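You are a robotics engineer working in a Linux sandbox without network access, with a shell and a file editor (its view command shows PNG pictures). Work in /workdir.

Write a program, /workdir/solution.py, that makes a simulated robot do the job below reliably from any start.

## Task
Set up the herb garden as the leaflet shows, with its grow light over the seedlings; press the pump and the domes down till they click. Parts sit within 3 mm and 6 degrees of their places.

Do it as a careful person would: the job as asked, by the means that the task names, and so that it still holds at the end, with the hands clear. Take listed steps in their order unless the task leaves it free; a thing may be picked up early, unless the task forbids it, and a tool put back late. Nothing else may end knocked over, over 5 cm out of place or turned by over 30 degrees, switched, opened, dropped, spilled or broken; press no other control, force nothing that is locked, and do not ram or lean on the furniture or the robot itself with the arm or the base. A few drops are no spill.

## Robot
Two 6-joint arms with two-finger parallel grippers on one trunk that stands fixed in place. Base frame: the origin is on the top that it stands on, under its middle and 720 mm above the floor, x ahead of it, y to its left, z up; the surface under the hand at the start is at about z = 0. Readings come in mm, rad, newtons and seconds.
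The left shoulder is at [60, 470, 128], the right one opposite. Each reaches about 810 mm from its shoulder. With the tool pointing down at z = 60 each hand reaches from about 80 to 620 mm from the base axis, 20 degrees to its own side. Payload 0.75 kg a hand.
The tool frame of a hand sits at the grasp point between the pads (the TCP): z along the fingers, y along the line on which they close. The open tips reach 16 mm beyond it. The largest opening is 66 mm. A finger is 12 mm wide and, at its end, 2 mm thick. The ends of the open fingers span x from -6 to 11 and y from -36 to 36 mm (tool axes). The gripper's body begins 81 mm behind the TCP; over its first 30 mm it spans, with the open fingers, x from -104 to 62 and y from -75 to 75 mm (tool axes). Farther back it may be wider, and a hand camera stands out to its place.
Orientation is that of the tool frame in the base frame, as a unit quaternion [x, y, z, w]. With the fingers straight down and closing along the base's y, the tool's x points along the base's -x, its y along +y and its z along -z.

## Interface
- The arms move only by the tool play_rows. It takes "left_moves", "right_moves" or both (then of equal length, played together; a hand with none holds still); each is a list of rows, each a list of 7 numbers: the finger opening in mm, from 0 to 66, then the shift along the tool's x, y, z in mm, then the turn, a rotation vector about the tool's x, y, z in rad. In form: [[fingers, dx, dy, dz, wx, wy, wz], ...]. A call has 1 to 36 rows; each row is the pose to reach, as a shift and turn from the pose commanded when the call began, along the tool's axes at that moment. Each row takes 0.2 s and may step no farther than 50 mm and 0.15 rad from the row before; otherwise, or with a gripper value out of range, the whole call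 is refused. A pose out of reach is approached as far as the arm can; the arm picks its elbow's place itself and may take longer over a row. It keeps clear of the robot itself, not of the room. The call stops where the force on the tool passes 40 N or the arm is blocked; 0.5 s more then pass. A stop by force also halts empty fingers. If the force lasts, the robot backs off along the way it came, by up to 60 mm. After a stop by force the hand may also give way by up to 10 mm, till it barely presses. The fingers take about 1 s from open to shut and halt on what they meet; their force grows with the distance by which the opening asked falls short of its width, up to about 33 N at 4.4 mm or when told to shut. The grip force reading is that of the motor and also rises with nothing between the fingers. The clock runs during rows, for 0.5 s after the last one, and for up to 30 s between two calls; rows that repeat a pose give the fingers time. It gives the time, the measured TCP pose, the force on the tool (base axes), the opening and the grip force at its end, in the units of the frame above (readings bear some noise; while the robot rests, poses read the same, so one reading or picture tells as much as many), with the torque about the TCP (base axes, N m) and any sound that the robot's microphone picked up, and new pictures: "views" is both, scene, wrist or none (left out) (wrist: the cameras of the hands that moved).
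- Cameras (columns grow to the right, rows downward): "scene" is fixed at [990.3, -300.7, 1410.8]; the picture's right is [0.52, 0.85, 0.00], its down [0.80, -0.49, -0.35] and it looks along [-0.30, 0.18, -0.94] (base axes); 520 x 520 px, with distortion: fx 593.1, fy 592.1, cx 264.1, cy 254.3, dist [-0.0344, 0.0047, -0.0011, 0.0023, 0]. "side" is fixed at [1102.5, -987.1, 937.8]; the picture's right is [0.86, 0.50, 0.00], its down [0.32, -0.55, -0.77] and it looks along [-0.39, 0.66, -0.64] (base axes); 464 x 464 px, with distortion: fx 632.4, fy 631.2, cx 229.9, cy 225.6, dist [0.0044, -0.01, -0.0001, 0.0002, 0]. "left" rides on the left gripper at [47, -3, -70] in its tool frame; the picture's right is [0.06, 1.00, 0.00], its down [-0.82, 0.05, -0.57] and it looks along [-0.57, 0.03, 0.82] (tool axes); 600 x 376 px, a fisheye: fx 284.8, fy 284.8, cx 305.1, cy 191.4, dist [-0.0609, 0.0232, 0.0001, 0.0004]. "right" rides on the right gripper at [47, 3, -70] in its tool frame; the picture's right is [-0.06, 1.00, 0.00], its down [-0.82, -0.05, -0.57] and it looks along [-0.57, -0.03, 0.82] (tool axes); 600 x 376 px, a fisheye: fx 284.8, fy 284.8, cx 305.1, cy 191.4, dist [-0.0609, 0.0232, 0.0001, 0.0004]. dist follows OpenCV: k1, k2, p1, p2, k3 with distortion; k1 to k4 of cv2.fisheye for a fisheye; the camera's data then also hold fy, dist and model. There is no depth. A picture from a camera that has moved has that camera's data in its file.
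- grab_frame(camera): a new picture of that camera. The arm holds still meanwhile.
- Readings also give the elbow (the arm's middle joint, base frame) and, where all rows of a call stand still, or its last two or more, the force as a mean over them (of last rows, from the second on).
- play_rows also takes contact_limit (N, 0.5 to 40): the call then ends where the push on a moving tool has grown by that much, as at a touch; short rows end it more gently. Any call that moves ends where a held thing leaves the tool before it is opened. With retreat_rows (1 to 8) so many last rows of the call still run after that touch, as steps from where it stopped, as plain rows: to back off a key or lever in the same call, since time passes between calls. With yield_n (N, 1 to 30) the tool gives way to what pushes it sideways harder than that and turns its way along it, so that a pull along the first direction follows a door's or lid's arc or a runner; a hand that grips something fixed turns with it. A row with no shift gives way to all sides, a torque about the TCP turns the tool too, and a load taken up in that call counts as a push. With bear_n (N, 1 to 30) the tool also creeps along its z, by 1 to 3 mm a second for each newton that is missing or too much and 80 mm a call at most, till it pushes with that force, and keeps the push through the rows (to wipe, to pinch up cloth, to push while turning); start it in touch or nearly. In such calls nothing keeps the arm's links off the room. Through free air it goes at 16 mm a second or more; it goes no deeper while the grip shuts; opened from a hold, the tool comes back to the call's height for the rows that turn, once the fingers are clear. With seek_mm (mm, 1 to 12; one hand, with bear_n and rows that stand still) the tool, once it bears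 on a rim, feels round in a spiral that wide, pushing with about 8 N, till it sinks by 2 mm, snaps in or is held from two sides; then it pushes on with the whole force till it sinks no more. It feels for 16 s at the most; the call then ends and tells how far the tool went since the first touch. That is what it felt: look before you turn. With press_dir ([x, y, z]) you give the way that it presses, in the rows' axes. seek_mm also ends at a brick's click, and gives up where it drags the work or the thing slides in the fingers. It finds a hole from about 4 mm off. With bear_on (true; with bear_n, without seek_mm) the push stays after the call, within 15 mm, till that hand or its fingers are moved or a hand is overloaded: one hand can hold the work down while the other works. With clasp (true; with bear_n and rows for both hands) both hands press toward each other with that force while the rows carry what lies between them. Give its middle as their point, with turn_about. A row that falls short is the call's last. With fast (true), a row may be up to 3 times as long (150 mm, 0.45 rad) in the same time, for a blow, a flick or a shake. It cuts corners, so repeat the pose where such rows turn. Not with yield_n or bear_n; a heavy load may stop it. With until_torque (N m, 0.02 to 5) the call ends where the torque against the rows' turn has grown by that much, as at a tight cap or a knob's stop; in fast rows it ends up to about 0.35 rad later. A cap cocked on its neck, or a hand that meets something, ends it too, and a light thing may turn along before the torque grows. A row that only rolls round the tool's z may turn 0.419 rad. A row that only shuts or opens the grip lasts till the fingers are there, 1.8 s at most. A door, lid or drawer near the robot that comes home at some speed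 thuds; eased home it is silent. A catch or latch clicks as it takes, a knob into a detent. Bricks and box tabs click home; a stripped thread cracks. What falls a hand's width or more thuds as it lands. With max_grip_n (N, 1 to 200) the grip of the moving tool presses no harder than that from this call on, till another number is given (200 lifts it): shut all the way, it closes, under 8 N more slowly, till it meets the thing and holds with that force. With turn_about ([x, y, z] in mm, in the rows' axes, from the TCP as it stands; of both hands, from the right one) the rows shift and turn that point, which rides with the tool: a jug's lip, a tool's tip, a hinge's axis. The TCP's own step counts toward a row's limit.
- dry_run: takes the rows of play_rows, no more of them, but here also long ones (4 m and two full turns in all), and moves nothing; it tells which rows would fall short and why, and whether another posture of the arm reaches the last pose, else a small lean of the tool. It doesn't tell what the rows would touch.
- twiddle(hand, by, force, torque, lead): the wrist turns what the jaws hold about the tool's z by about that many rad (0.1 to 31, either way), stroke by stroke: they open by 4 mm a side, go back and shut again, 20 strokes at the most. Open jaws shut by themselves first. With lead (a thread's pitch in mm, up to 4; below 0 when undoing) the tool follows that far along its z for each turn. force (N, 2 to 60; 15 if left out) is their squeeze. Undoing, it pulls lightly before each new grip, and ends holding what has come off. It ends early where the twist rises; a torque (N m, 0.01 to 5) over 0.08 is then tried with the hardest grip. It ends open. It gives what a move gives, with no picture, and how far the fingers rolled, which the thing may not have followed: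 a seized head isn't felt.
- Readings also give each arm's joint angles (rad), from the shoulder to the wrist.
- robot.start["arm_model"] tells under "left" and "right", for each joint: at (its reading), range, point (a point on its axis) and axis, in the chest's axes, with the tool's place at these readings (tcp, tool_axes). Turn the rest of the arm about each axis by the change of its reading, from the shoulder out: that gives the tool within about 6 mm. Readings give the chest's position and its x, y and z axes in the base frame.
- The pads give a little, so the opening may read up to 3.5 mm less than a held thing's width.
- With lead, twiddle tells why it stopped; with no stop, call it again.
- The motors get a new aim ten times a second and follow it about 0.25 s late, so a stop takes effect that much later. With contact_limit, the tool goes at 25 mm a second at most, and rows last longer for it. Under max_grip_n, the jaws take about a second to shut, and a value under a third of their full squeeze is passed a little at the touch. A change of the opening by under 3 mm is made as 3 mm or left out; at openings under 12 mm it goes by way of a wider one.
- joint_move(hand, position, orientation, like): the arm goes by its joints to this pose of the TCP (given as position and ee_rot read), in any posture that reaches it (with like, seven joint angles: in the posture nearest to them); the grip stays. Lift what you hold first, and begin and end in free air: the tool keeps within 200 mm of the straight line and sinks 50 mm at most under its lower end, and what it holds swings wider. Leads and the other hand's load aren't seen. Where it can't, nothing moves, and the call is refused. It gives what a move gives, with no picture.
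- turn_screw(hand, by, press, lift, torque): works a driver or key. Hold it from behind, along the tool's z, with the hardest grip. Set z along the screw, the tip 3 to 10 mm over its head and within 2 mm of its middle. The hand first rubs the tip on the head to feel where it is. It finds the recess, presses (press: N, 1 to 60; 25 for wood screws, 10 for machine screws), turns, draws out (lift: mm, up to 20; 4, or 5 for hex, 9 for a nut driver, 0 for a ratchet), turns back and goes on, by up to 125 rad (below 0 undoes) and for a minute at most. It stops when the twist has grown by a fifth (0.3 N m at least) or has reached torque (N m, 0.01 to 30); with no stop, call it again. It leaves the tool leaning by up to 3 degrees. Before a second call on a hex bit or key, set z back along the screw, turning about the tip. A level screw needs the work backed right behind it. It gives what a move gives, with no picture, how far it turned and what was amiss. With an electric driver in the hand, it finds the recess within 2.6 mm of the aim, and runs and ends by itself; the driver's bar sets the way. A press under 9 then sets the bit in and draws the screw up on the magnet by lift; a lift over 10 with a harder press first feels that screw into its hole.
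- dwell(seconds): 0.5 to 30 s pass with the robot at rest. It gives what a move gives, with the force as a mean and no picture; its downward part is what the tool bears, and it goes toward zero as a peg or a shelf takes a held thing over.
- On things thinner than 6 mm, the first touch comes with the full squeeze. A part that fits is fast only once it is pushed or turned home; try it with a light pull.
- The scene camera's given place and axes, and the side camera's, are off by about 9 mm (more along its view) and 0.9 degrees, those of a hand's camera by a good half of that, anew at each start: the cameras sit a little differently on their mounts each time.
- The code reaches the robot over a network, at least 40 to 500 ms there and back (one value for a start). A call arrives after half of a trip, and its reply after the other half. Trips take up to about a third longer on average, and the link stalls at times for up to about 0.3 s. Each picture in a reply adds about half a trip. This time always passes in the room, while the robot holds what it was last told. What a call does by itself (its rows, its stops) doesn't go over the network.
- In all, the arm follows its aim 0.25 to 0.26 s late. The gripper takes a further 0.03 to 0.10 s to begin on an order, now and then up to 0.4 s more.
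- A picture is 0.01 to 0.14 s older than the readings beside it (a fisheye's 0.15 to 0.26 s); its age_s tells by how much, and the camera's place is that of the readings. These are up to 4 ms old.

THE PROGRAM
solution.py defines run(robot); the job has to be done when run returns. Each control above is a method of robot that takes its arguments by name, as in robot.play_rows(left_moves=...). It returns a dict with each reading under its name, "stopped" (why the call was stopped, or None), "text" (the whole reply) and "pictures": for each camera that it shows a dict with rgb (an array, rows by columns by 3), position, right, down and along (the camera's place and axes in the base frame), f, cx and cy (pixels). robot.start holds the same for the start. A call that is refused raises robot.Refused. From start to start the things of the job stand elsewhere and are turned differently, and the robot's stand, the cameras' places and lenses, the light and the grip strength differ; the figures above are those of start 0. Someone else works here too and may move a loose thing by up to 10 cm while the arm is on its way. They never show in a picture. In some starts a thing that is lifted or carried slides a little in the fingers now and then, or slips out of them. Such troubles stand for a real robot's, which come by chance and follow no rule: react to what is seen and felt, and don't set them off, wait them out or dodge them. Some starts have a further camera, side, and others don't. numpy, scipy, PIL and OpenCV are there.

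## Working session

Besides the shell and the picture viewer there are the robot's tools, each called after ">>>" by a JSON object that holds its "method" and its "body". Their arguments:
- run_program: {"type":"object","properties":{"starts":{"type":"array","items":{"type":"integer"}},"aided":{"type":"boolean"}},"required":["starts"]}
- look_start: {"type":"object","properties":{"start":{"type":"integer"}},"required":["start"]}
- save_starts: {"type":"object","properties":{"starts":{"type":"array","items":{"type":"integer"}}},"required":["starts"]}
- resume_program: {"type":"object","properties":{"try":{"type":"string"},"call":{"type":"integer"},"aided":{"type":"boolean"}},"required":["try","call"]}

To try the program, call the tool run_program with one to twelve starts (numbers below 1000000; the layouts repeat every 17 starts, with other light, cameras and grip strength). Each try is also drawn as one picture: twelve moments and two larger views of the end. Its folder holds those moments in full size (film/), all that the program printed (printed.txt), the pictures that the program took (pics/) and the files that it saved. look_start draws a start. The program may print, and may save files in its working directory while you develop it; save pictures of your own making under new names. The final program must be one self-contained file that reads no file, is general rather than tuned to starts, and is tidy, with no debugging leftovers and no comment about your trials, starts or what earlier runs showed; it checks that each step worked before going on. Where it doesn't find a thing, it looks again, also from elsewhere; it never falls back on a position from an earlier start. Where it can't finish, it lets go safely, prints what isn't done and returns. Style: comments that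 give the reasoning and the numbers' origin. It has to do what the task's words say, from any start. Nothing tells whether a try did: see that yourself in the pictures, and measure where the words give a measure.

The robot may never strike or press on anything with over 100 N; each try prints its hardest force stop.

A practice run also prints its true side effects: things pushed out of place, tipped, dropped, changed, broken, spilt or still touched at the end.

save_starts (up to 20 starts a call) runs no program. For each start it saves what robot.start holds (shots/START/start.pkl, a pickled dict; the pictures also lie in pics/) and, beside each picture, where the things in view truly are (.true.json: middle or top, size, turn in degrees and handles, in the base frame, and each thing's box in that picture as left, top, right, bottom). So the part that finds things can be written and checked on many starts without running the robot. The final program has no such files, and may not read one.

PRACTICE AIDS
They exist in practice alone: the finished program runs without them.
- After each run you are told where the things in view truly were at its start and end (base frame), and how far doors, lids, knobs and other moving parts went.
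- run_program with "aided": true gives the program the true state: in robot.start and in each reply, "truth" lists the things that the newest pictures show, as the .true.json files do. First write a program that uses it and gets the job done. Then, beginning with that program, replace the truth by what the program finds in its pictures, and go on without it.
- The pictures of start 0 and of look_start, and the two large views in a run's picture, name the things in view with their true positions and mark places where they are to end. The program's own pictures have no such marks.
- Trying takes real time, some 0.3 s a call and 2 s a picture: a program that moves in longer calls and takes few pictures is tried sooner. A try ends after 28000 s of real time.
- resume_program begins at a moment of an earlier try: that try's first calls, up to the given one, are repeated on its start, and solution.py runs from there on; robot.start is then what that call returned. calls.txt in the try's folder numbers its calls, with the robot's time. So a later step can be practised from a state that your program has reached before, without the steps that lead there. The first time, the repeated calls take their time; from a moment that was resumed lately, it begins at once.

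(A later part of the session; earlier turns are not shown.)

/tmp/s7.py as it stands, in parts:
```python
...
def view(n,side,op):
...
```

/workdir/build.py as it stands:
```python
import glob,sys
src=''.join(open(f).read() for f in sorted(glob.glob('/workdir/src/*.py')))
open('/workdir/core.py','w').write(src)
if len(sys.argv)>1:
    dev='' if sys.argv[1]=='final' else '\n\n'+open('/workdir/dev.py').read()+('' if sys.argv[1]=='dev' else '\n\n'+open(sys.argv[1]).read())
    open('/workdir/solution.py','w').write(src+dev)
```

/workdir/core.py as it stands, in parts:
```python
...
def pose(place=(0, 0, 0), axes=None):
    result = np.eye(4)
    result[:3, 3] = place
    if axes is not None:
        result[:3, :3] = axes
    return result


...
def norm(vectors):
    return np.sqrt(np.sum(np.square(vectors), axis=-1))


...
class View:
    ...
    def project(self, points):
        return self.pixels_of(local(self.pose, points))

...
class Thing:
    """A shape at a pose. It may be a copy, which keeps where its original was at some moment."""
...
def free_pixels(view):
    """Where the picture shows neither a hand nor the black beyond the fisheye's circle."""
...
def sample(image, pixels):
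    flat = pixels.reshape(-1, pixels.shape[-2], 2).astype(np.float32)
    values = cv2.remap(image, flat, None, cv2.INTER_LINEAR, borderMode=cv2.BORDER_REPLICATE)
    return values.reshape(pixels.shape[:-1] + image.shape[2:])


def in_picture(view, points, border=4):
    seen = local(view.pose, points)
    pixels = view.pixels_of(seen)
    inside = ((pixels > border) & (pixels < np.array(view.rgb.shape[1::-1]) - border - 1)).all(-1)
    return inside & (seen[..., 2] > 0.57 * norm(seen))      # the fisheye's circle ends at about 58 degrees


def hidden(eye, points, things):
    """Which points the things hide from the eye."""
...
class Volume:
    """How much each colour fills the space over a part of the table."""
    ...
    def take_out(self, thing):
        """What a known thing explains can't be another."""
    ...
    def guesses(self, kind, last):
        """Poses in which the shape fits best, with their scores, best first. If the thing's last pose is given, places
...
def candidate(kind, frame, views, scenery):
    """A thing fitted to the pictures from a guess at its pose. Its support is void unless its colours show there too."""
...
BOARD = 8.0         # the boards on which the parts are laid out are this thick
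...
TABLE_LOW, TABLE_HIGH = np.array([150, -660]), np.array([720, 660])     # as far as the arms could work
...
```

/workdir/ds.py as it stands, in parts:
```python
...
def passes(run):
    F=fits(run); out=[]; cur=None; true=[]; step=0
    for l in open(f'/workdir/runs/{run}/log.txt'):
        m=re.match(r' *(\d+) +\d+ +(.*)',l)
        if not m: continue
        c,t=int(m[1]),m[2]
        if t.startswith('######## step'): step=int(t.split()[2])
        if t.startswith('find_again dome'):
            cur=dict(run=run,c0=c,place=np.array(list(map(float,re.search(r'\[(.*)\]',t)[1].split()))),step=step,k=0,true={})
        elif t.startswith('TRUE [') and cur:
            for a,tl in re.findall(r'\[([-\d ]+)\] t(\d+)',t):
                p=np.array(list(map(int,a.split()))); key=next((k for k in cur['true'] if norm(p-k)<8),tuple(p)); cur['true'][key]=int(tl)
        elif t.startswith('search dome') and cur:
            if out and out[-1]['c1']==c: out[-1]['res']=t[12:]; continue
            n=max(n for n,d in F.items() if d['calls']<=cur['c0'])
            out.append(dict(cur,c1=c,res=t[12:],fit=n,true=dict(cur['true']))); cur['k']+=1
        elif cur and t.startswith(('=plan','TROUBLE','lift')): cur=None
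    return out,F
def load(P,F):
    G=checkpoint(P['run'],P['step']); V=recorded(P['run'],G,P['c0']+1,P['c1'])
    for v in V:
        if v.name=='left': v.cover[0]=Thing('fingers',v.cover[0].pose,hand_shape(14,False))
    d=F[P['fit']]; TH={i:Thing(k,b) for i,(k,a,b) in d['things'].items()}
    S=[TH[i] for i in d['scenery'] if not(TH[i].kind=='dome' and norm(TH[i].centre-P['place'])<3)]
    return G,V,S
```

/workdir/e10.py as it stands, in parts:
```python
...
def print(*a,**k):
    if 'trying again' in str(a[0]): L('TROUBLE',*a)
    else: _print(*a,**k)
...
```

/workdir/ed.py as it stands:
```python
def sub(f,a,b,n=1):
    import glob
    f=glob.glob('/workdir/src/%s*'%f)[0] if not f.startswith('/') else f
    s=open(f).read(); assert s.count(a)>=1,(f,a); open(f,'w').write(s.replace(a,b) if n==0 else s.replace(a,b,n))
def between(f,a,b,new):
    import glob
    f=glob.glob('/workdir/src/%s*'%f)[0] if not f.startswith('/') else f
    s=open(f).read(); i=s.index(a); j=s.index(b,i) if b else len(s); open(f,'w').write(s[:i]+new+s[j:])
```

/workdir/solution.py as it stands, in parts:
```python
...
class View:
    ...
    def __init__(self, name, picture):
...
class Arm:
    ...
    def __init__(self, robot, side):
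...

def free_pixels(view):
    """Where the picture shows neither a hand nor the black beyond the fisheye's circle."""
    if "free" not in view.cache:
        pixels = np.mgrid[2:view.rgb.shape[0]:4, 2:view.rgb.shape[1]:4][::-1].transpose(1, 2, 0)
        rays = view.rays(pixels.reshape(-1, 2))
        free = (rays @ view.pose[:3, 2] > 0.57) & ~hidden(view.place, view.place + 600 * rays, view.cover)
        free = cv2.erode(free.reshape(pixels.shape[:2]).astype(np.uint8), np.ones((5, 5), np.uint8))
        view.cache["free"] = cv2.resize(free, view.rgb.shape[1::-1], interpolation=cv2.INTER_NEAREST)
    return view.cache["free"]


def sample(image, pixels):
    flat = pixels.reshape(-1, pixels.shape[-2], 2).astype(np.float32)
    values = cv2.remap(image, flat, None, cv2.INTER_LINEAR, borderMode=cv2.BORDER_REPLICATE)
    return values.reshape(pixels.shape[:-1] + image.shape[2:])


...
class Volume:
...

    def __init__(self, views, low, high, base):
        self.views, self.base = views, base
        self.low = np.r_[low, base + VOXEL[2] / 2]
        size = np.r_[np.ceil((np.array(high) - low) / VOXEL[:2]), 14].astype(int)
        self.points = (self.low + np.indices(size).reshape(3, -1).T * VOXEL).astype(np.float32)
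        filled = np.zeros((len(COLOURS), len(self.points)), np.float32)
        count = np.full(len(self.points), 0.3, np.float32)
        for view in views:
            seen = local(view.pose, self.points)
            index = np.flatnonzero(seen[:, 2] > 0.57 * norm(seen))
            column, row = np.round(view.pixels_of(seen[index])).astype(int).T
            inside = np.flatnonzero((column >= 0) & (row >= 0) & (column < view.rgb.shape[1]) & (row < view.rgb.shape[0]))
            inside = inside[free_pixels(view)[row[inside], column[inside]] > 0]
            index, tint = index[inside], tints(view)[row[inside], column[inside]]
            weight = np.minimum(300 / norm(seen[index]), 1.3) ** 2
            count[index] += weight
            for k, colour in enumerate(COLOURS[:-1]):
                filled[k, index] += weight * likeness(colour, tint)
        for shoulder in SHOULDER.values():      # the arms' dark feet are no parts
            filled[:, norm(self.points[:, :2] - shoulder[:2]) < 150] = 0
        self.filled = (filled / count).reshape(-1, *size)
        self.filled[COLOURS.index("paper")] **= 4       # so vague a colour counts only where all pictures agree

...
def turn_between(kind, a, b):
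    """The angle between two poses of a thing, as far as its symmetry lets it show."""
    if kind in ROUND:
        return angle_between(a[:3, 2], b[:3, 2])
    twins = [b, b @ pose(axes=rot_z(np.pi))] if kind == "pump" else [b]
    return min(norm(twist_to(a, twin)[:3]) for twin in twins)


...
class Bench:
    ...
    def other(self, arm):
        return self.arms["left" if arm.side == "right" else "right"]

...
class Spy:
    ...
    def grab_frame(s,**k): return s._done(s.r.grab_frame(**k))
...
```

View /tmp/a.png

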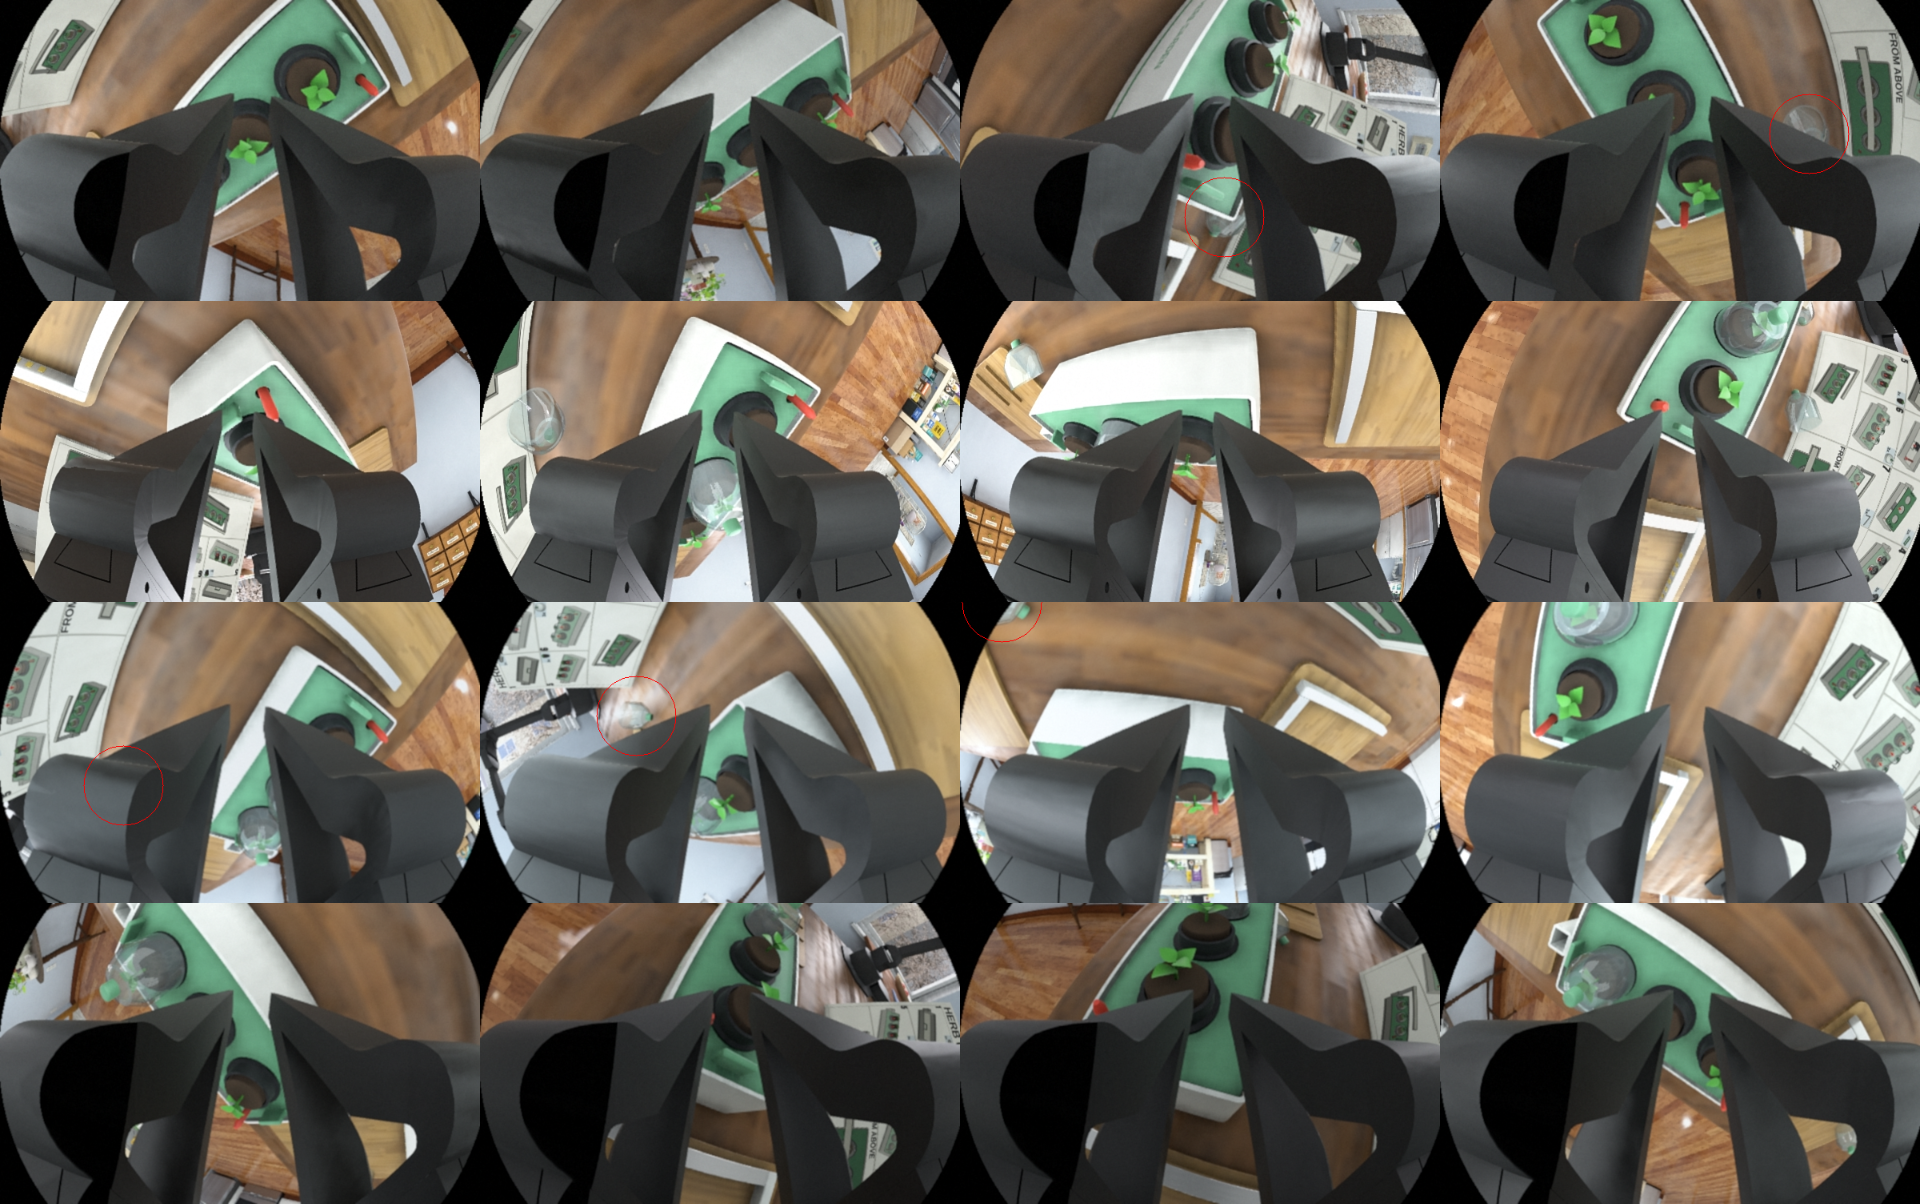

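```bash
cd /workdir && python3 - <<'EOF'
s=open('ds.py').read()
s=s.replace("""        if t.startswith('######## step')""","""        if t.startswith('TRUE ['):
            for a,tl in re.findall(r'\\[([-\\d ]+)\\] t(\\d+)',t): ALL.append((c,np.array(list(map(int,a.split()))),int(tl)))
        if t.startswith('######## step')""").replace("step=0\n","step=0; ALL=[]\n",1)
s=s.replace("    return out,F","""    for P in out:
        P['true']={}
        for c,p,tl in ALL:
            if P['c0']-18<=c<=P['c1']+9 and tl>60 and p[2]<40 and all(norm(p-k)>8 for k in P['true']): P['true'][tuple(map(int,p))]=tl
    return out,F""")
open('ds.py','w').write(s)
EOF
cat > /tmp/t2.py <<'EOF'
from ds import *
for s in sys.argv[1:]:
    run='031_start300'+s
    PS,F=passes(run)
    for i,P in enumerate(PS):
        G,V,S=load(P,F); reach=(160,330,1000)[P['k']]; pl=P['place']
        vol=Volume(V,np.maximum(pl[:2]-reach,TABLE_LOW),np.minimum(pl[:2]+reach,TABLE_HIGH),G.table+BOARD/2)
        for t in S: vol.take_out(t)
        gs=vol.guesses('dome',pose(pl-30*Z) if reach<1000 else None)
        cs=[Thing('dome',f).centre for _,f in gs]
        uniq=[]
        for (sc,f),c in zip(gs,cs):
            if all(norm(c-u)>30 for _,u in uniq): uniq.append((sc,c))
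        print(s,i,'pass',P['k'],len(V),'res',P['res'][:24],'| top',' '.join('%.2f(%d,%d)'%(sc,*c[:2]) for sc,c in uniq[:4]))
        for k,tl in P['true'].items():
            near=[(j,gs[j][0]) for j,c in enumerate(cs) if norm((c-k)[:2])<22]
            nv=sum(bool(in_picture(v,np.array([k],float))[0] and sample(free_pixels(v),v.project(np.array([k],float))[None])[0,0]>0 and not hidden(v.place,np.array([k],float),S)[0]) for v in V)
            sup=[round(candidate('dome',gs[j][1],V,S).support,2) for j,_ in near[:3]]
            print('      true',k,tl,'views',nv,'ranks',[(j,round(x,2)) for j,x in near[:3]],sup)
EOF
(./py /tmp/t2.py 0 1 2 > /tmp/o1.txt 2>&1 &); ./py /tmp/t2.py 3 4 5 6 > /tmp/o2.txt 2>&1; sleep 8; cat /tmp/o1.txt /tmp/o2.txt
```

```text
0 0 pass 0 4 res None | top 0.56(503,116) 0.37(521,142) 0.35(372,224) 0.32(422,108)
      true (332, 223, 24) 119 views 1 ranks [(36, 0.34), (86, 0.24)] [np.float64(0.35), np.float64(0.29)]
0 1 pass 1 8 res None | top 0.41(503,116) 0.35(438,209) 0.33(348,214) 0.32(425,134)
      true (332, 223, 24) 119 views 1 ranks [(10, 0.33), (20, 0.3), (27, 0.29)] [np.float64(0.41), np.float64(0.39), np.float64(0.37)]
0 2 pass 2 38 res [333. 222.  26.] 0.69 up | top 0.47(341,208) 0.39(262,145) 0.37(318,232) 0.34(435,215)
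      true (332, 223, 24) 119 views 3 ranks [(0, 0.47), (1, 0.47), (2, 0.45)] [np.float64(0.36), np.float64(0.38), np.float64(0.29)]
0 3 pass 0 4 res [302. 244.  29.] 0.60 up | top 0.44(430,215) 0.41(423,51) 0.40(422,107) 0.37(306,240)
      true (298, 242, 24) 119 views 2 ranks [(14, 0.37), (19, 0.35), (20, 0.35)] [np.float64(0.54), np.float64(0.43), np.float64(0.27)]
0 4 pass 0 4 res [375. 300.  49.] 0.46 up | top 0.44(440,204) 0.42(425,76) 0.41(436,134) 0.40(387,284)
1 0 pass 0 4 res None | top 0.38(418,-99) 0.33(454,-142) 0.32(421,32) 0.27(421,2)
      true (287, -52, 29) 150 views 2 ranks [] []
1 1 pass 1 8 res None | top 0.31(447,-145) 0.31(417,-120) 0.29(296,-44) 0.26(420,2)
      true (287, -52, 29) 150 views 6 ranks [(11, 0.29), (15, 0.27), (16, 0.27)] [np.float64(0.32), np.float64(0.37), np.float64(0.35)]
1 2 pass 2 41 res None | top 0.42(296,-42) 0.37(268,-72) 0.35(182,615) 0.34(286,-157)
      true (287, -52, 29) 150 views 11 ranks [(0, 0.42), (1, 0.42), (2, 0.41)] [np.float64(0.26), np.float64(0.35), np.float64(0.37)]
1 3 pass 0 4 res [345. -37.  25.] 0.72 up | top 0.41(365,-21) 0.38(341,-41) 0.33(351,-142) 0.33(420,77)
      true (287, -52, 29) 150 views 2 ranks [] []
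      true (349, -35, 24) 119 views 2 ranks [(0, 0.41), (2, 0.4), (3, 0.4)] [np.float64(0.32), np.float64(0.32), np.float64(0.47)]
      true (356, -163, 24) 119 views 3 ranks [(29, 0.33), (33, 0.33), (49, 0.3)] [np.float64(0.26), np.float64(0.28), np.float64(0.31)]
1 4 pass 0 4 res None | top 0.51(430,94) 0.39(502,84) 0.35(500,-60) 0.33(413,61)
      true (356, -163, 24) 119 views 1 ranks [] []
      true (293, -13, 24) 122 views 2 ranks [] []
1 5 pass 1 8 res None | top 0.52(434,89) 0.37(502,87) 0.33(408,71) 0.32(493,-43)
      true (356, -163, 24) 119 views 1 ranks [] []
      true (293, -13, 24) 122 views 5 ranks [(62, 0.28), (81, 0.26), (95, 0.25)] [np.float64(0.4), np.float64(0.41), np.float64(0.64)]
1 6 pass 2 39 res [ 351. -165.   27.] 0.69 | top 0.47(351,-175) 0.44(285,5) 0.40(430,95) 0.40(371,-152)
      true (356, -163, 24) 119 views 4 ranks [(0, 0.47), (1, 0.46), (2, 0.46)] [np.float64(0.52), np.float64(0.62), np.float64(0.71)]
      true (293, -13, 24) 122 views 11 ranks [(4, 0.44), (9, 0.43), (16, 0.42)] [np.float64(0.28), np.float64(0.37), np.float64(0.35)]
1 7 pass 0 4 res [334. -82.  24.] 0.71 up | top 0.50(290,-1) 0.31(444,-18) 0.31(417,61) 0.30(414,-111)
      true (338, -80, 24) 119 views 0 ranks [] []
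      true (293, -13, 24) 122 views 4 ranks [(0, 0.5), (1, 0.49), (2, 0.49)] [np.float64(0.35), np.float64(0.39), np.float64(0.43)]
2 0 pass 0 4 res [474. 191.  29.] 0.48 up | top 0.41(477,182) 0.39(508,193) 0.37(473,142) 0.32(444,179)
      true (418, 60, 24) 119 views 1 ranks [] []
2 1 pass 0 4 res [422. 122.  24.] 0.75 up | top 0.37(331,211) 0.37(536,195) 0.35(421,138) 0.33(450,159)
      true (419, 119, 24) 121 views 3 ranks [(7, 0.35), (13, 0.33), (25, 0.32)] [np.float64(0.41), np.float64(0.75), np.float64(0.76)]
2 2 pass 0 4 res [391.  96.  23.] 0.79 up | top 0.52(391,90) 0.43(363,110) 0.43(472,190) 0.41(477,-10)
      true (419, 119, 24) 121 views 0 ranks [] []
      true (388, 94, 24) 119 views 4 ranks [(0, 0.52), (1, 0.5), (2, 0.49)] [np.float64(0.78), np.float64(0.8), np.float64(0.39)]
      true (321, 360, 27) 90 views 0 ranks [] []
2 3 pass 0 4 res [361.  90.  25.] 0.74 up | top 0.50(475,50) 0.43(479,0) 0.41(325,95) 0.39(353,79)
      true (358, 89, 26) 90 views 0 ranks [(13, 0.39), (14, 0.39), (15, 0.39)] [np.float64(0.38), np.float64(0.4), np.float64(0.28)]
      true (321, 360, 27) 90 views 0 ranks [] []
2 4 pass 0 4 res None | top 0.38(473,194) 0.37(471,72) 0.37(503,192) 0.36(299,72)
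      true (358, 89, 26) 90 views 0 ranks [] []
      true (321, 360, 27) 90 views 0 ranks [] []
2 5 pass 1 8 res None | top 0.30(467,107) 0.30(313,114) 0.30(473,191) 0.29(470,72)
      true (358, 89, 26) 90 views 0 ranks [] []
      true (321, 360, 27) 90 views 1 ranks [] []
2 6 pass 2 38 res [320. 365.  27.] 0.53 up | top 0.36(323,349) 0.34(487,-14) 0.34(473,189) 0.31(468,95)
      true (358, 89, 26) 90 views 0 ranks [] []
      true (321, 360, 27) 90 views 3 ranks [(0, 0.36), (1, 0.35), (2, 0.35)] [np.float64(0.48), np.float64(0.39), np.float64(0.58)]
2 7 pass 0 4 res [364. 237.  29.] 0.47 up | top 0.46(368,230) 0.43(470,180) 0.43(472,128) 0.41(336,185)
      true (360, 231, 24) 119 views 1 ranks [(0, 0.46), (3, 0.42), (8, 0.41)] [np.float64(0.48), np.float64(0.66), np.float64(0.37)]
3 0 pass 0 4 res None | top 0.44(450,143) 0.35(263,198) 0.35(509,136) 0.32(364,215)
      true (290, 150, 24) 121 views 0 ranks [] []
3 1 pass 1 8 res [287. 152.  28.] 0.56 up | top 0.40(443,138) 0.31(258,156) 0.30(258,205) 0.30(289,153)
      true (290, 150, 24) 121 views 1 ranks [(22, 0.3), (26, 0.29), (32, 0.27)] [np.float64(0.56), np.float64(0.36), np.float64(0.35)]
3 2 pass 0 4 res [349.   8.  23.] 0.73 up | top 0.49(367,16) 0.40(472,141) 0.37(441,122) 0.32(532,46)
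      true (350, 7, 24) 119 views 4 ranks [(0, 0.49), (2, 0.46), (3, 0.45)] [np.float64(0.33), np.float64(0.35), np.float64(0.35)]
3 3 pass 0 4 res None | top 0.52(513,45) 0.49(451,141) 0.46(459,-6) 0.45(445,-42)
      true (329, -145, 24) 119 views 1 ranks [] []
3 4 pass 1 8 res None | top 0.36(453,141) 0.36(463,-8) 0.35(530,70) 0.33(276,68)
      true (329, -145, 24) 119 views 3 ranks [] []
3 5 pass 2 39 res [ 330. -142.   28.] 0.65 | top 0.42(318,-157) 0.40(252,100) 0.39(276,57) 0.38(336,-132)
      true (329, -145, 24) 119 views 8 ranks [(0, 0.42), (1, 0.42), (2, 0.41)] [np.float64(0.35), np.float64(0.63), np.float64(0.36)]
4 0 pass 0 4 res None | top 0.47(339,-74) 0.36(470,-133) 0.36(436,-99) 0.31(497,42)
      true (339, -73, 26) 90 views 2 ranks [(0, 0.47), (2, 0.44), (5, 0.41)] [np.float64(0.56), np.float64(0.47), np.float64(0.44)]
4 1 pass 1 8 res [337. -72.  26.] 0.63 up | top 0.37(340,-74) 0.31(452,-139) 0.29(422,-112) 0.27(496,-99)
      true (339, -73, 26) 90 views 6 ranks [(0, 0.37), (1, 0.35), (2, 0.33)] [np.float64(0.61), np.float64(0.41), np.float64(0.61)]
4 2 pass 0 4 res None | top 0.37(428,-2) 0.34(335,59) 0.31(429,84) 0.28(418,-31)
4 3 pass 1 8 res [431. -30.  29.] 0.58 up | top 0.28(426,-2) 0.26(290,14) 0.24(504,-25) 0.23(448,-127)
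4 4 pass 0 4 res [296.  22.  30.] 0.54 up | top 0.41(301,25) 0.38(454,93) 0.36(428,-99) 0.35(448,-132)
4 5 pass 0 4 res None | top 0.40(420,96) 0.35(368,176) 0.35(418,-3) 0.33(445,-43)
      true (427, 285, 32) 119 views 2 ranks [] []
4 6 pass 0 4 res None | top 0.41(406,44) 0.37(446,98) 0.34(423,-76) 0.32(360,181)
      true (427, 285, 32) 119 views 0 ranks [] []
4 7 pass 1 8 res None | top 0.35(446,98) 0.32(267,-18) 0.29(406,44) 0.27(411,-45)
      true (427, 285, 32) 119 views 0 ranks [] []
4 8 pass 2 38 res [427. 284.  29.] 0.75 up | top 0.58(427,285) 0.38(267,-59) 0.37(497,93) 0.35(197,139)
      true (427, 285, 32) 119 views 5 ranks [(0, 0.58), (1, 0.55), (2, 0.55)] [np.float64(0.73), np.float64(0.73), np.float64(0.68)]
5 0 pass 0 4 res None | top 0.47(462,153) 0.37(259,297) 0.34(270,209) 0.34(370,245)
      true (212, 462, 24) 119 views 0 ranks [] []
5 1 pass 1 8 res None | top 0.45(470,159) 0.32(443,136) 0.31(367,332) 0.29(358,301)
      true (212, 462, 24) 119 views 0 ranks [] []
5 2 pass 2 40 res [222. 461.  24.] 0.63 up | top 0.48(222,460) 0.43(470,155) 0.39(477,-49) 0.38(272,135)
      true (212, 462, 24) 119 views 5 ranks [(0, 0.48), (1, 0.46), (2, 0.46)] [np.float64(0.56), np.float64(0.39), np.float64(0.42)]
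5 3 pass 0 4 res None | top 0.53(463,147) 0.44(464,38) 0.33(443,64) 0.28(465,-10)
      true (441, -104, 24) 119 views 1 ranks [] []
5 4 pass 1 8 res None | top 0.35(451,139) 0.33(467,31) 0.30(495,134) 0.29(518,101)
      true (441, -104, 24) 119 views 2 ranks [] []
5 5 pass 2 40 res [ 450. -106.   29.] 0.58 | top 0.42(463,-99) 0.35(167,630) 0.35(461,62) 0.35(272,130)
      true (441, -104, 24) 119 views 10 ranks [(2, 0.4), (3, 0.4), (4, 0.39)] [np.float64(0.58), np.float64(0.56), np.float64(0.36)]
5 6 pass 0 4 res None | top 0.45(459,43) 0.40(461,76) 0.34(371,227) 0.32(450,3)
      true (485, 326, 32) 119 views 0 ranks [] []
5 7 pass 1 8 res [493. 323.  31.] 0.66 up | top 0.32(456,71) 0.31(473,158) 0.29(492,326) 0.25(377,240)
      true (485, 326, 32) 119 views 3 ranks [(6, 0.29), (14, 0.28), (21, 0.27)] [np.float64(0.68), np.float64(0.28), np.float64(0.27)]
6 0 pass 0 4 res [534. 247.  33.] 0.75 up | top 0.54(528,253) 0.41(455,173) 0.38(504,272) 0.36(545,228)
      true (530, 247, 30) 83 views 2 ranks [(0, 0.54), (1, 0.48), (2, 0.46)] [np.float64(0.67), np.float64(0.66), np.float64(0.22)]
6 1 pass 0 4 res [333. 136.  27.] 0.64 up | top 0.55(333,141) 0.55(451,182) 0.39(476,37) 0.31(429,117)
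      true (328, 135, 24) 119 views 3 ranks [(0, 0.55), (3, 0.52), (4, 0.52)] [np.float64(0.67), np.float64(0.8), np.float64(0.79)]
6 2 pass 0 4 res [406. 149.  28.] 0.77 up | top 0.44(403,164) 0.39(384,136) 0.36(288,207) 0.35(302,83)
      true (400, 149, 24) 119 views 2 ranks [(0, 0.44), (1, 0.44), (2, 0.44)] [np.float64(0.38), np.float64(0.42), np.float64(0.39)]
```

```bash
cd /workdir && awk '$1>=608 && $1<=770' runs/031_start3002/log.txt | grep -v "fit#\|=sight\|=push\|FINAL\|tap" | cut -c1-170 | head -70; echo ======; awk '$1>=787 && $1<=820' runs/031_start3004/log.txt | cut -c1-330
```

```text
 609 1243   =refit True dome[470.9 343.8  36.3] axis [0.01 0.01 1.  ]
 612 1254   =refit True dome[471.2 344.1  36.1] axis [0.   0.02 1.  ]
 617 1262  =grip opening 12.5 lean 38 camup 0.6 at [ 2.  1. 60.]
 619 1264  TRUE [469 343  64] t0 [425 416  39] t0 [634 452  35] t12
 619 1264 insert L [-68.   0.  83.]
 621 1270    REPLY None ['heard: thud']
 621 1270  FORCED DROP at [394. 256. 158.] tank frame [181. 103. 159.] near +
 622 1271  !! insert Stopped('dev drop')
 622 1271 TROUBLE dev drop; trying again
 622 1271 recover dome[397.2 220.5 167.2] [-68.   0.  83.] False
 624 1274  find_again dome[396.2 219.8 166.9]
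 626 1276   TRUE [418  60  24] t119 [425 416  39] t0 [634 452  35] t12
 632 1288   search dome [474. 191.  29.] 0.48 up 0.18
 632 1288 =plan None
 632 1288 nudge dome[474.4 191.2  29.3]
 636 1300  =refit True dome[481.7 195.5  26.6] axis [0.74 0.66 0.16]
 641 1320  =refit True tank[513.9  70.8  41.8] axis [ 0. -0.  1.]
 646 1336  =refit None dome[481.7 195.5  26.6] axis [0.74 0.66 0.16]
 648 1340  =refit True dome[480.5 196.6  26.5] axis [0.74 0.65 0.17]
 648 1340 TROUBLE no way to take a dome; trying again
 648 1340 recover dome[480.5 196.6  26.5] [-68.   0.  83.] False
 648 1340 =plan None
 648 1340 nudge dome[480.5 196.6  26.5]
 654 1359  =refit True tank[512.8  70.6  41.2] axis [ 0. -0.  1.]
 659 1372  =refit True dome[484.1 197.   26.9] axis [0.73 0.67 0.13]
 664 1393  =refit True tank[513.   71.   41.4] axis [ 0. -0.  1.]
 666 1396  TRUE [419 119  24] t121 [425 416  39] t0 [634 452  35] t12
 668 1398  =refit None dome[484.1 197.   26.9] axis [0.73 0.67 0.13]
 670 1403  =refit None dome[484.1 197.   26.9] axis [0.73 0.67 0.13]
 670 1403  !! nudge Trouble("the dome can't be seen well")
 670 1403 TROUBLE the dome can't be seen well; trying again
 670 1403 recover dome[484.1 197.   26.9] [-68.   0.  83.] False
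 670 1403 =plan None
 670 1403 nudge dome[484.1 197.   26.9]
 675 1420  =refit True tank[513.1  70.6  40.4] axis [ 0. -0.  1.]
 680 1435  =refit False dome[484.1 197.   26.9] axis [0.73 0.67 0.13]
 682 1440  =refit False dome[484.1 197.   26.9] axis [0.73 0.67 0.13]
 682 1440  find_again dome[484.1 197.   26.9]
 690 1459   search dome [422. 122.  24.] 0.75 up -0.53
 690 1459  !! nudge Trouble('the dome was not where it had been')
 690 1459 TROUBLE the dome was not where it had been; trying again
 690 1459 recover dome[421.6 122.1  24.1] [-68.   0.  83.] False
 690 1459 =plan None
 690 1459 =plan [L [[10.2  0.  66.2] 13.60] None]
 690 1459 lift L dome[424.9 419.6  36.4] [[10.2  0.  66.2] 13.60]
 695 1472   =refit True dome[425.5 417.5  36.9] axis [-0.   -0.01  1.  ]
 697 1477   =refit True dome[425.9 417.8  36.7] axis [-0.01  0.    1.  ]
 702 1484  =grip opening 12.2 lean 37 camup 0.6 at [ 2.  0. 60.]
 704 1486  TRUE [419 119  24] t121 [424 417  65] t0 [634 452  35] t12
 704 1486 insert L [-68.   0.  83.]
 708 1502  =watch 1
 709 1502   TRUE [419 119  24] t121 [513  12 172] t2 [634 452  35] t12
 712 1505   TRUE [419 119  24] t121 [515  10 145] t0 [634 452  35] t12
 716 1511  enter L [-68.   0.  83.] [[ 1.   0.4  1.7 -1.4  0.5  0.8]] 12
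 718 1513    TRUE [419 119  24] t121 [516  10 135] t5 [634 452  35] t12
 721 1518   =reached 12.5
 723 1519    TRUE [419 119  24] t121 [515  11 134] t3 [634 452  35] t12
 728 1526   =reached 10.7
 730 1528    TRUE [419 119  24] t121 [513  13 130] t2 [634 452  35] t12
 734 1534   =reached 6.1
 736 1537    =lower False [0.4 0.3 4.6]
 741 1545       REPLY None ['heard: snap']
 742 1546   =press_home True h -0.8
 748 1559 TRUE [419 119  24] t121 [512  14 114] t0 [634 452  35] t12
 750 1564 =sits True off [ 2.3  0.8 -1.1] tilt [-0.8 -0.8 -0.1] TRUE [-67.   3.] z[83.0, 144.0] t0
 750 1564 ######## step 11 dome cpu 99
 750 1564 =plan None
 750 1564 =plan [L [[-1.9  0.  68.1] 13.60] None]
 750 1564 lift L dome[634.2 455.5  32. ] [[-1.9  0.  68.1] 13.60]
 755 1578   =refit True dome[633.4 455.1  32.7] axis [ 0.2  -0.    0.98]
======
 787 1484    REPLY None ['heard: thud, thud']
 787 1484  FORCED DROP at [347.  91. 192.] tank frame [105. 111. 194.] near +
 788 1486  !! insert Stopped('dev drop')
 788 1486 TROUBLE dev drop; trying again
 788 1486 recover dome[374.8  51.2 193.5] [68.  0. 83.] False
 790 1488  find_again dome[375.5  51.5 194.5]
 792 1490   TRUE [467 -74 114] t0 [427 285  32] t119 [462  -4 114] t0
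 798 1503   search dome None
 798 1503   search dome None
 802 1520     REPLY stopped in row 12 (left hand): the force on the tool passed its limit at 41 N (the readings are from after the stop); the commanded pose is now the measured one ['stopped in row 12 (left hand): the force on the tool passed its limit at 41 N (the readings are from after the stop); the commanded pose is now the
 802 1520   !! find_again Stopped('stopped in row 12 (left hand): the force on the tool passed its limit at 41 N (the readings are from after the stop); the commanded pose is now the measured one')
 802 1520  !! recover Stopped('stopped in row 12 (left hand): the force on the tool passed its limit at 41 N (the readings are from after the stop); the commanded pose is now the measured one')
 802 1520 TROUBLE stopped in row 12 (left hand): the force on the tool passed its limit at 41 N (the readings are from after the stop); the commanded pose is now the measured one; trying again
 802 1520 recover dome[375.5  51.5 194.5] [68.  0. 83.] True
 802 1520 =plan [L [[-0.3  0.3 68.3] 13.60] None]
 802 1520 lift L dome[375.5  51.5 194.5] [[-0.3  0.3 68.3] 13.60]
 807 1533    fit#244 [805, 807] dome 0.12[0.2 0.1] d[1.2 7.5 5.4] r[0.2 0.3 0.4]
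 807 1533   =refit False dome[375.5  51.5 194.5] axis [0. 0. 1.]
 809 1537    fit#245 [805, 807, 809] dome 0.14[0.2 0.1 0.2] d[2.4 7.9 4.3] r[0.5 0.5 0.2]
 809 1537   =refit False dome[375.5  51.5 194.5] axis [0. 0. 1.]
 809 1537   find_again dome[375.5  51.5 194.5]
 817 1551    search dome None
 817 1551    search dome None
```

```bash
cd /workdir && cat > /tmp/e.py <<'EOF'
from ed import *
between('60','def free_pixels(view):','def sample(','''def free_pixels(view, things=()):
    """Where the picture shows neither a hand, nor one of these things, nor the black beyond the fisheye's circle."""
    if "free" not in view.cache or things:
        pixels = np.mgrid[2:view.rgb.shape[0]:4, 2:view.rgb.shape[1]:4][::-1].transpose(1, 2, 0)
        rays = view.rays(pixels.reshape(-1, 2))
        free = (rays @ view.pose[:3, 2] > 0.57) & ~hidden(view.place, view.place + 600 * rays, view.cover + list(things))
        free = cv2.erode(free.reshape(pixels.shape[:2]).astype(np.uint8), np.ones((5, 5), np.uint8))
        free = cv2.resize(free, view.rgb.shape[1::-1], interpolation=cv2.INTER_NEAREST)
        if things:
            return free
        view.cache["free"] = free
    return view.cache["free"]


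''')
sub('65','def __init__(self, views, low, high, base):','def __init__(self, views, low, high, base, masks=()):')
sub('65','free_pixels(view)[row[inside]','free_pixels(view, masks)[row[inside]')
EOF
cp -r src /tmp/src_b4; ./py /tmp/e.py; python3 build.py; cat dv.py | head; cat > /tmp/t3.py <<'EOF'
from ds import *
def search2(kind, volume, scenery, last=None, most=12):
    guesses = volume.guesses(kind, last)
    least = max(0.12 if last is None else 0.03, 0.65 * guesses[0][0])
    starts = []
    for score, frame in sorted(guesses, key=lambda guess: guess[1][2, 2] < 0.99):
        twin = any(turn_between(kind, frame, other) < 0.6 and norm(frame[:3, 3] - other[:3, 3]) < 40 for _, other in starts)
        if score > least and not twin and len(starts) < most:
            starts.append((score, frame))
    out=[]
    for score, frame in starts:
        t = candidate(kind, frame, volume.views, scenery); out.append((score,t))
    return out
R=[]
for s in sys.argv[2:]:
    run='031_start300'+s
    PS,F=passes(run)
    for i,P in enumerate(PS):
        G,V,S=load(P,F); reach=(160,330,1000)[P['k']]; pl=P['place']; line_='%s %d p%d '%(s,i,P['k'])
        for masks in ((),S):
            t0=time.process_time()
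            vol=Volume(V,np.maximum(pl[:2]-reach,TABLE_LOW),np.minimum(pl[:2]+reach,TABLE_HIGH),G.table+BOARD/2,masks)
            for t in S: vol.take_out(t)
            out=search2('dome',vol,S,pose(pl-30*Z) if reach<1000 else None,36)
            ok=[any(norm((t.centre-k)[:2])<20 for k in P['true']) for _,t in out]
            for n in (12,36):
                tr=max([t.support for (_,t),o in list(zip(out,ok))[:n] if o],default=0); fa=max([t.support for (_,t),o in list(zip(out,ok))[:n] if not o],default=0)
                line_+=' | %.2f/%.2f'%(tr,fa); R.append((s,i,bool(masks),n,tr,fa))
            line_+=' t%.0f'%(time.process_time()-t0)
        print(line_,flush=True)
pickle.dump(R,open(sys.argv[1],'wb'))
EOF
(./py /tmp/t3.py /tmp/r1.pkl 0 1 2 > /tmp/o1.txt 2>&1 &); (./py /tmp/t3.py /tmp/r2.pkl 3 4 5 6 > /tmp/o2.txt 2>&1 &)
cat > /tmp/probe.py <<'EOF'
def run(robot):
    import cv2
    s = robot.start
    print({k: v for k, v in s.items() if k.startswith(("left_", "right_position"))})
    for cam in ("scene", "side", "left", "right"):
        try:
            cv2.imwrite(f"probe_{cam}.png", robot.grab_frame(camera=cam)["pictures"][cam]["rgb"][..., ::-1])
        except Exception as e:
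            print(cam, e)
EOF
cp /tmp/probe.py solution.py; sed -n 798,804p runs/031_start3004/calls.txt
```

```text
from core import *
exec(open('/workdir/dev.py').read())
from mont import mont
def load(run):
    D=pickle.load(open(f'/workdir/runs/{run}/data.pkl','rb')); D['views']=[unpack(d) for d in D['shots']]; return D
def bgr(v): return np.ascontiguousarray(v.rgb[...,::-1])
def plane(v,F,x0,x1,y0,y1,res,grid=10,label=True):
    """picture warped onto the xy plane of frame F; x right, y up"""
    xs=np.arange(x0,x1,1/res); ys=np.arange(y1,y0,-1/res); G=np.stack([*np.meshgrid(xs,ys),np.zeros((len(ys),len(xs)))],-1)
    p=v.project(apply(F,G)).astype(np.float32); im=cv2.remap(bgr(v),p[...,0],p[...,1],cv2.INTER_CUBIC)
798 1503.4 s grab_frame
799 1510.5 s play_rows
800 1510.6 s grab_frame
801 1517.7 s play_rows
802 1520.5 s play_rows
803 1521.7 s play_rows
804 1526.8 s play_rows
```

>>> {"method": "resume_program", "body": {"try": "031_start3004", "call": 802}}

```text
start 3004: the program ran to its end; ended at 1521 s after 4 calls; force stops 1, the hardest at 41 N; side effects: none; picture: runs/032_start3004/film.png
truly, at the start (base frame, mm): herb garden tank middle [464.0, -20.0, 43.0], turned 93.0 degrees; level float middle [583.0, -311.0, 61.0], turned 91.0 degrees; garden deck middle [365.0, -469.0, 21.0], turned 94.0 degrees; net pot middle [372.0, -268.0, 36.0], turned 15.0 degrees; basil seedling middle [598.0, 151.0, 46.0], turned -105.0 degrees; net pot middle [464.0, -263.0, 36.0], turned 171.0 degrees; basil seedling middle [659.0, 357.0, 19.0], turned 83.0 degrees; net pot middle [560.0, -233.0, 36.0], turned 110.0 degrees; basil seedling middle [557.0, 368.0, 46.0], turned 85.0 degrees; grow light middle [462.0, 282.0, 17.0], turned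 85.0 degrees; water pump middle [596.0, -478.0, 24.0], turned 78.0 degrees; seedling dome middle [464.0, 235.0, 39.0], turned 85.0 degrees; seedling dome middle [426.0, 313.0, 39.0], turned 85.0 degrees; seedling dome middle [624.0, 252.0, 36.0], turned -62.0 degrees; seedling board middle [473.0, 282.0, 4.0], turned 85.0 degrees; deck board middle [476.0, -363.0, 8.0], turned 91.0 degrees
truly, at the end (base frame, mm): herb garden tank middle [464.0, -20.0, 43.0], turned 93.0 degrees; level float middle [490.0, 99.0, 59.0], turned 80.0 degrees; garden deck middle [463.0, -5.0, 87.0], turned 93.0 degrees; net pot middle [467.0, -74.0, 68.0], turned 37.0 degrees; basil seedling middle [461.0, -4.0, 82.0], turned -134.0 degrees; net pot middle [462.0, -4.0, 68.0], turned 41.0 degrees; basil seedling middle [468.0, -74.0, 82.0], turned -171.0 degrees; net pot middle [458.0, 62.0, 68.0], turned 93.0 degrees; basil seedling middle [459.0, 61.0, 82.0], turned 58.0 degrees; grow light middle [462.0, 282.0, 17.0], turned 84.0 degrees; seedling dome middle [467.0, -74.0, 114.0], turned 118.0 degrees; seedling dome middle [427.0, 285.0, 32.0], turned -75.0 degrees; seedling dome middle [462.0, -4.0, 114.0], turned -48.0 degrees; deck board middle [476.0, -363.0, 8.0], turned 91.0 degrees; herb garden leaflet middle [174.0, -105.0, 133.0], turned 91.0 degrees
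{'left_position': [-4.8, 142.5, 184.0], 'left_ee_rot': [0.926, 0.076, 0.364, -0.065], 'left_ft_force': [-0.9, -1.1, 0.3], 'left_wrist_torque': [-0.29, 0.58, -0.09], 'left_width': 14.0, 'left_finger_force': 0.1, 'left_joint angles': [2.07, 0.222, 0.0, 1.616, -0.545, 1.841, -0.908], 'left_elbow': [0.9, 361.0, 407.9], 'right_position': [391.3, -441.8, 273.0]}
```

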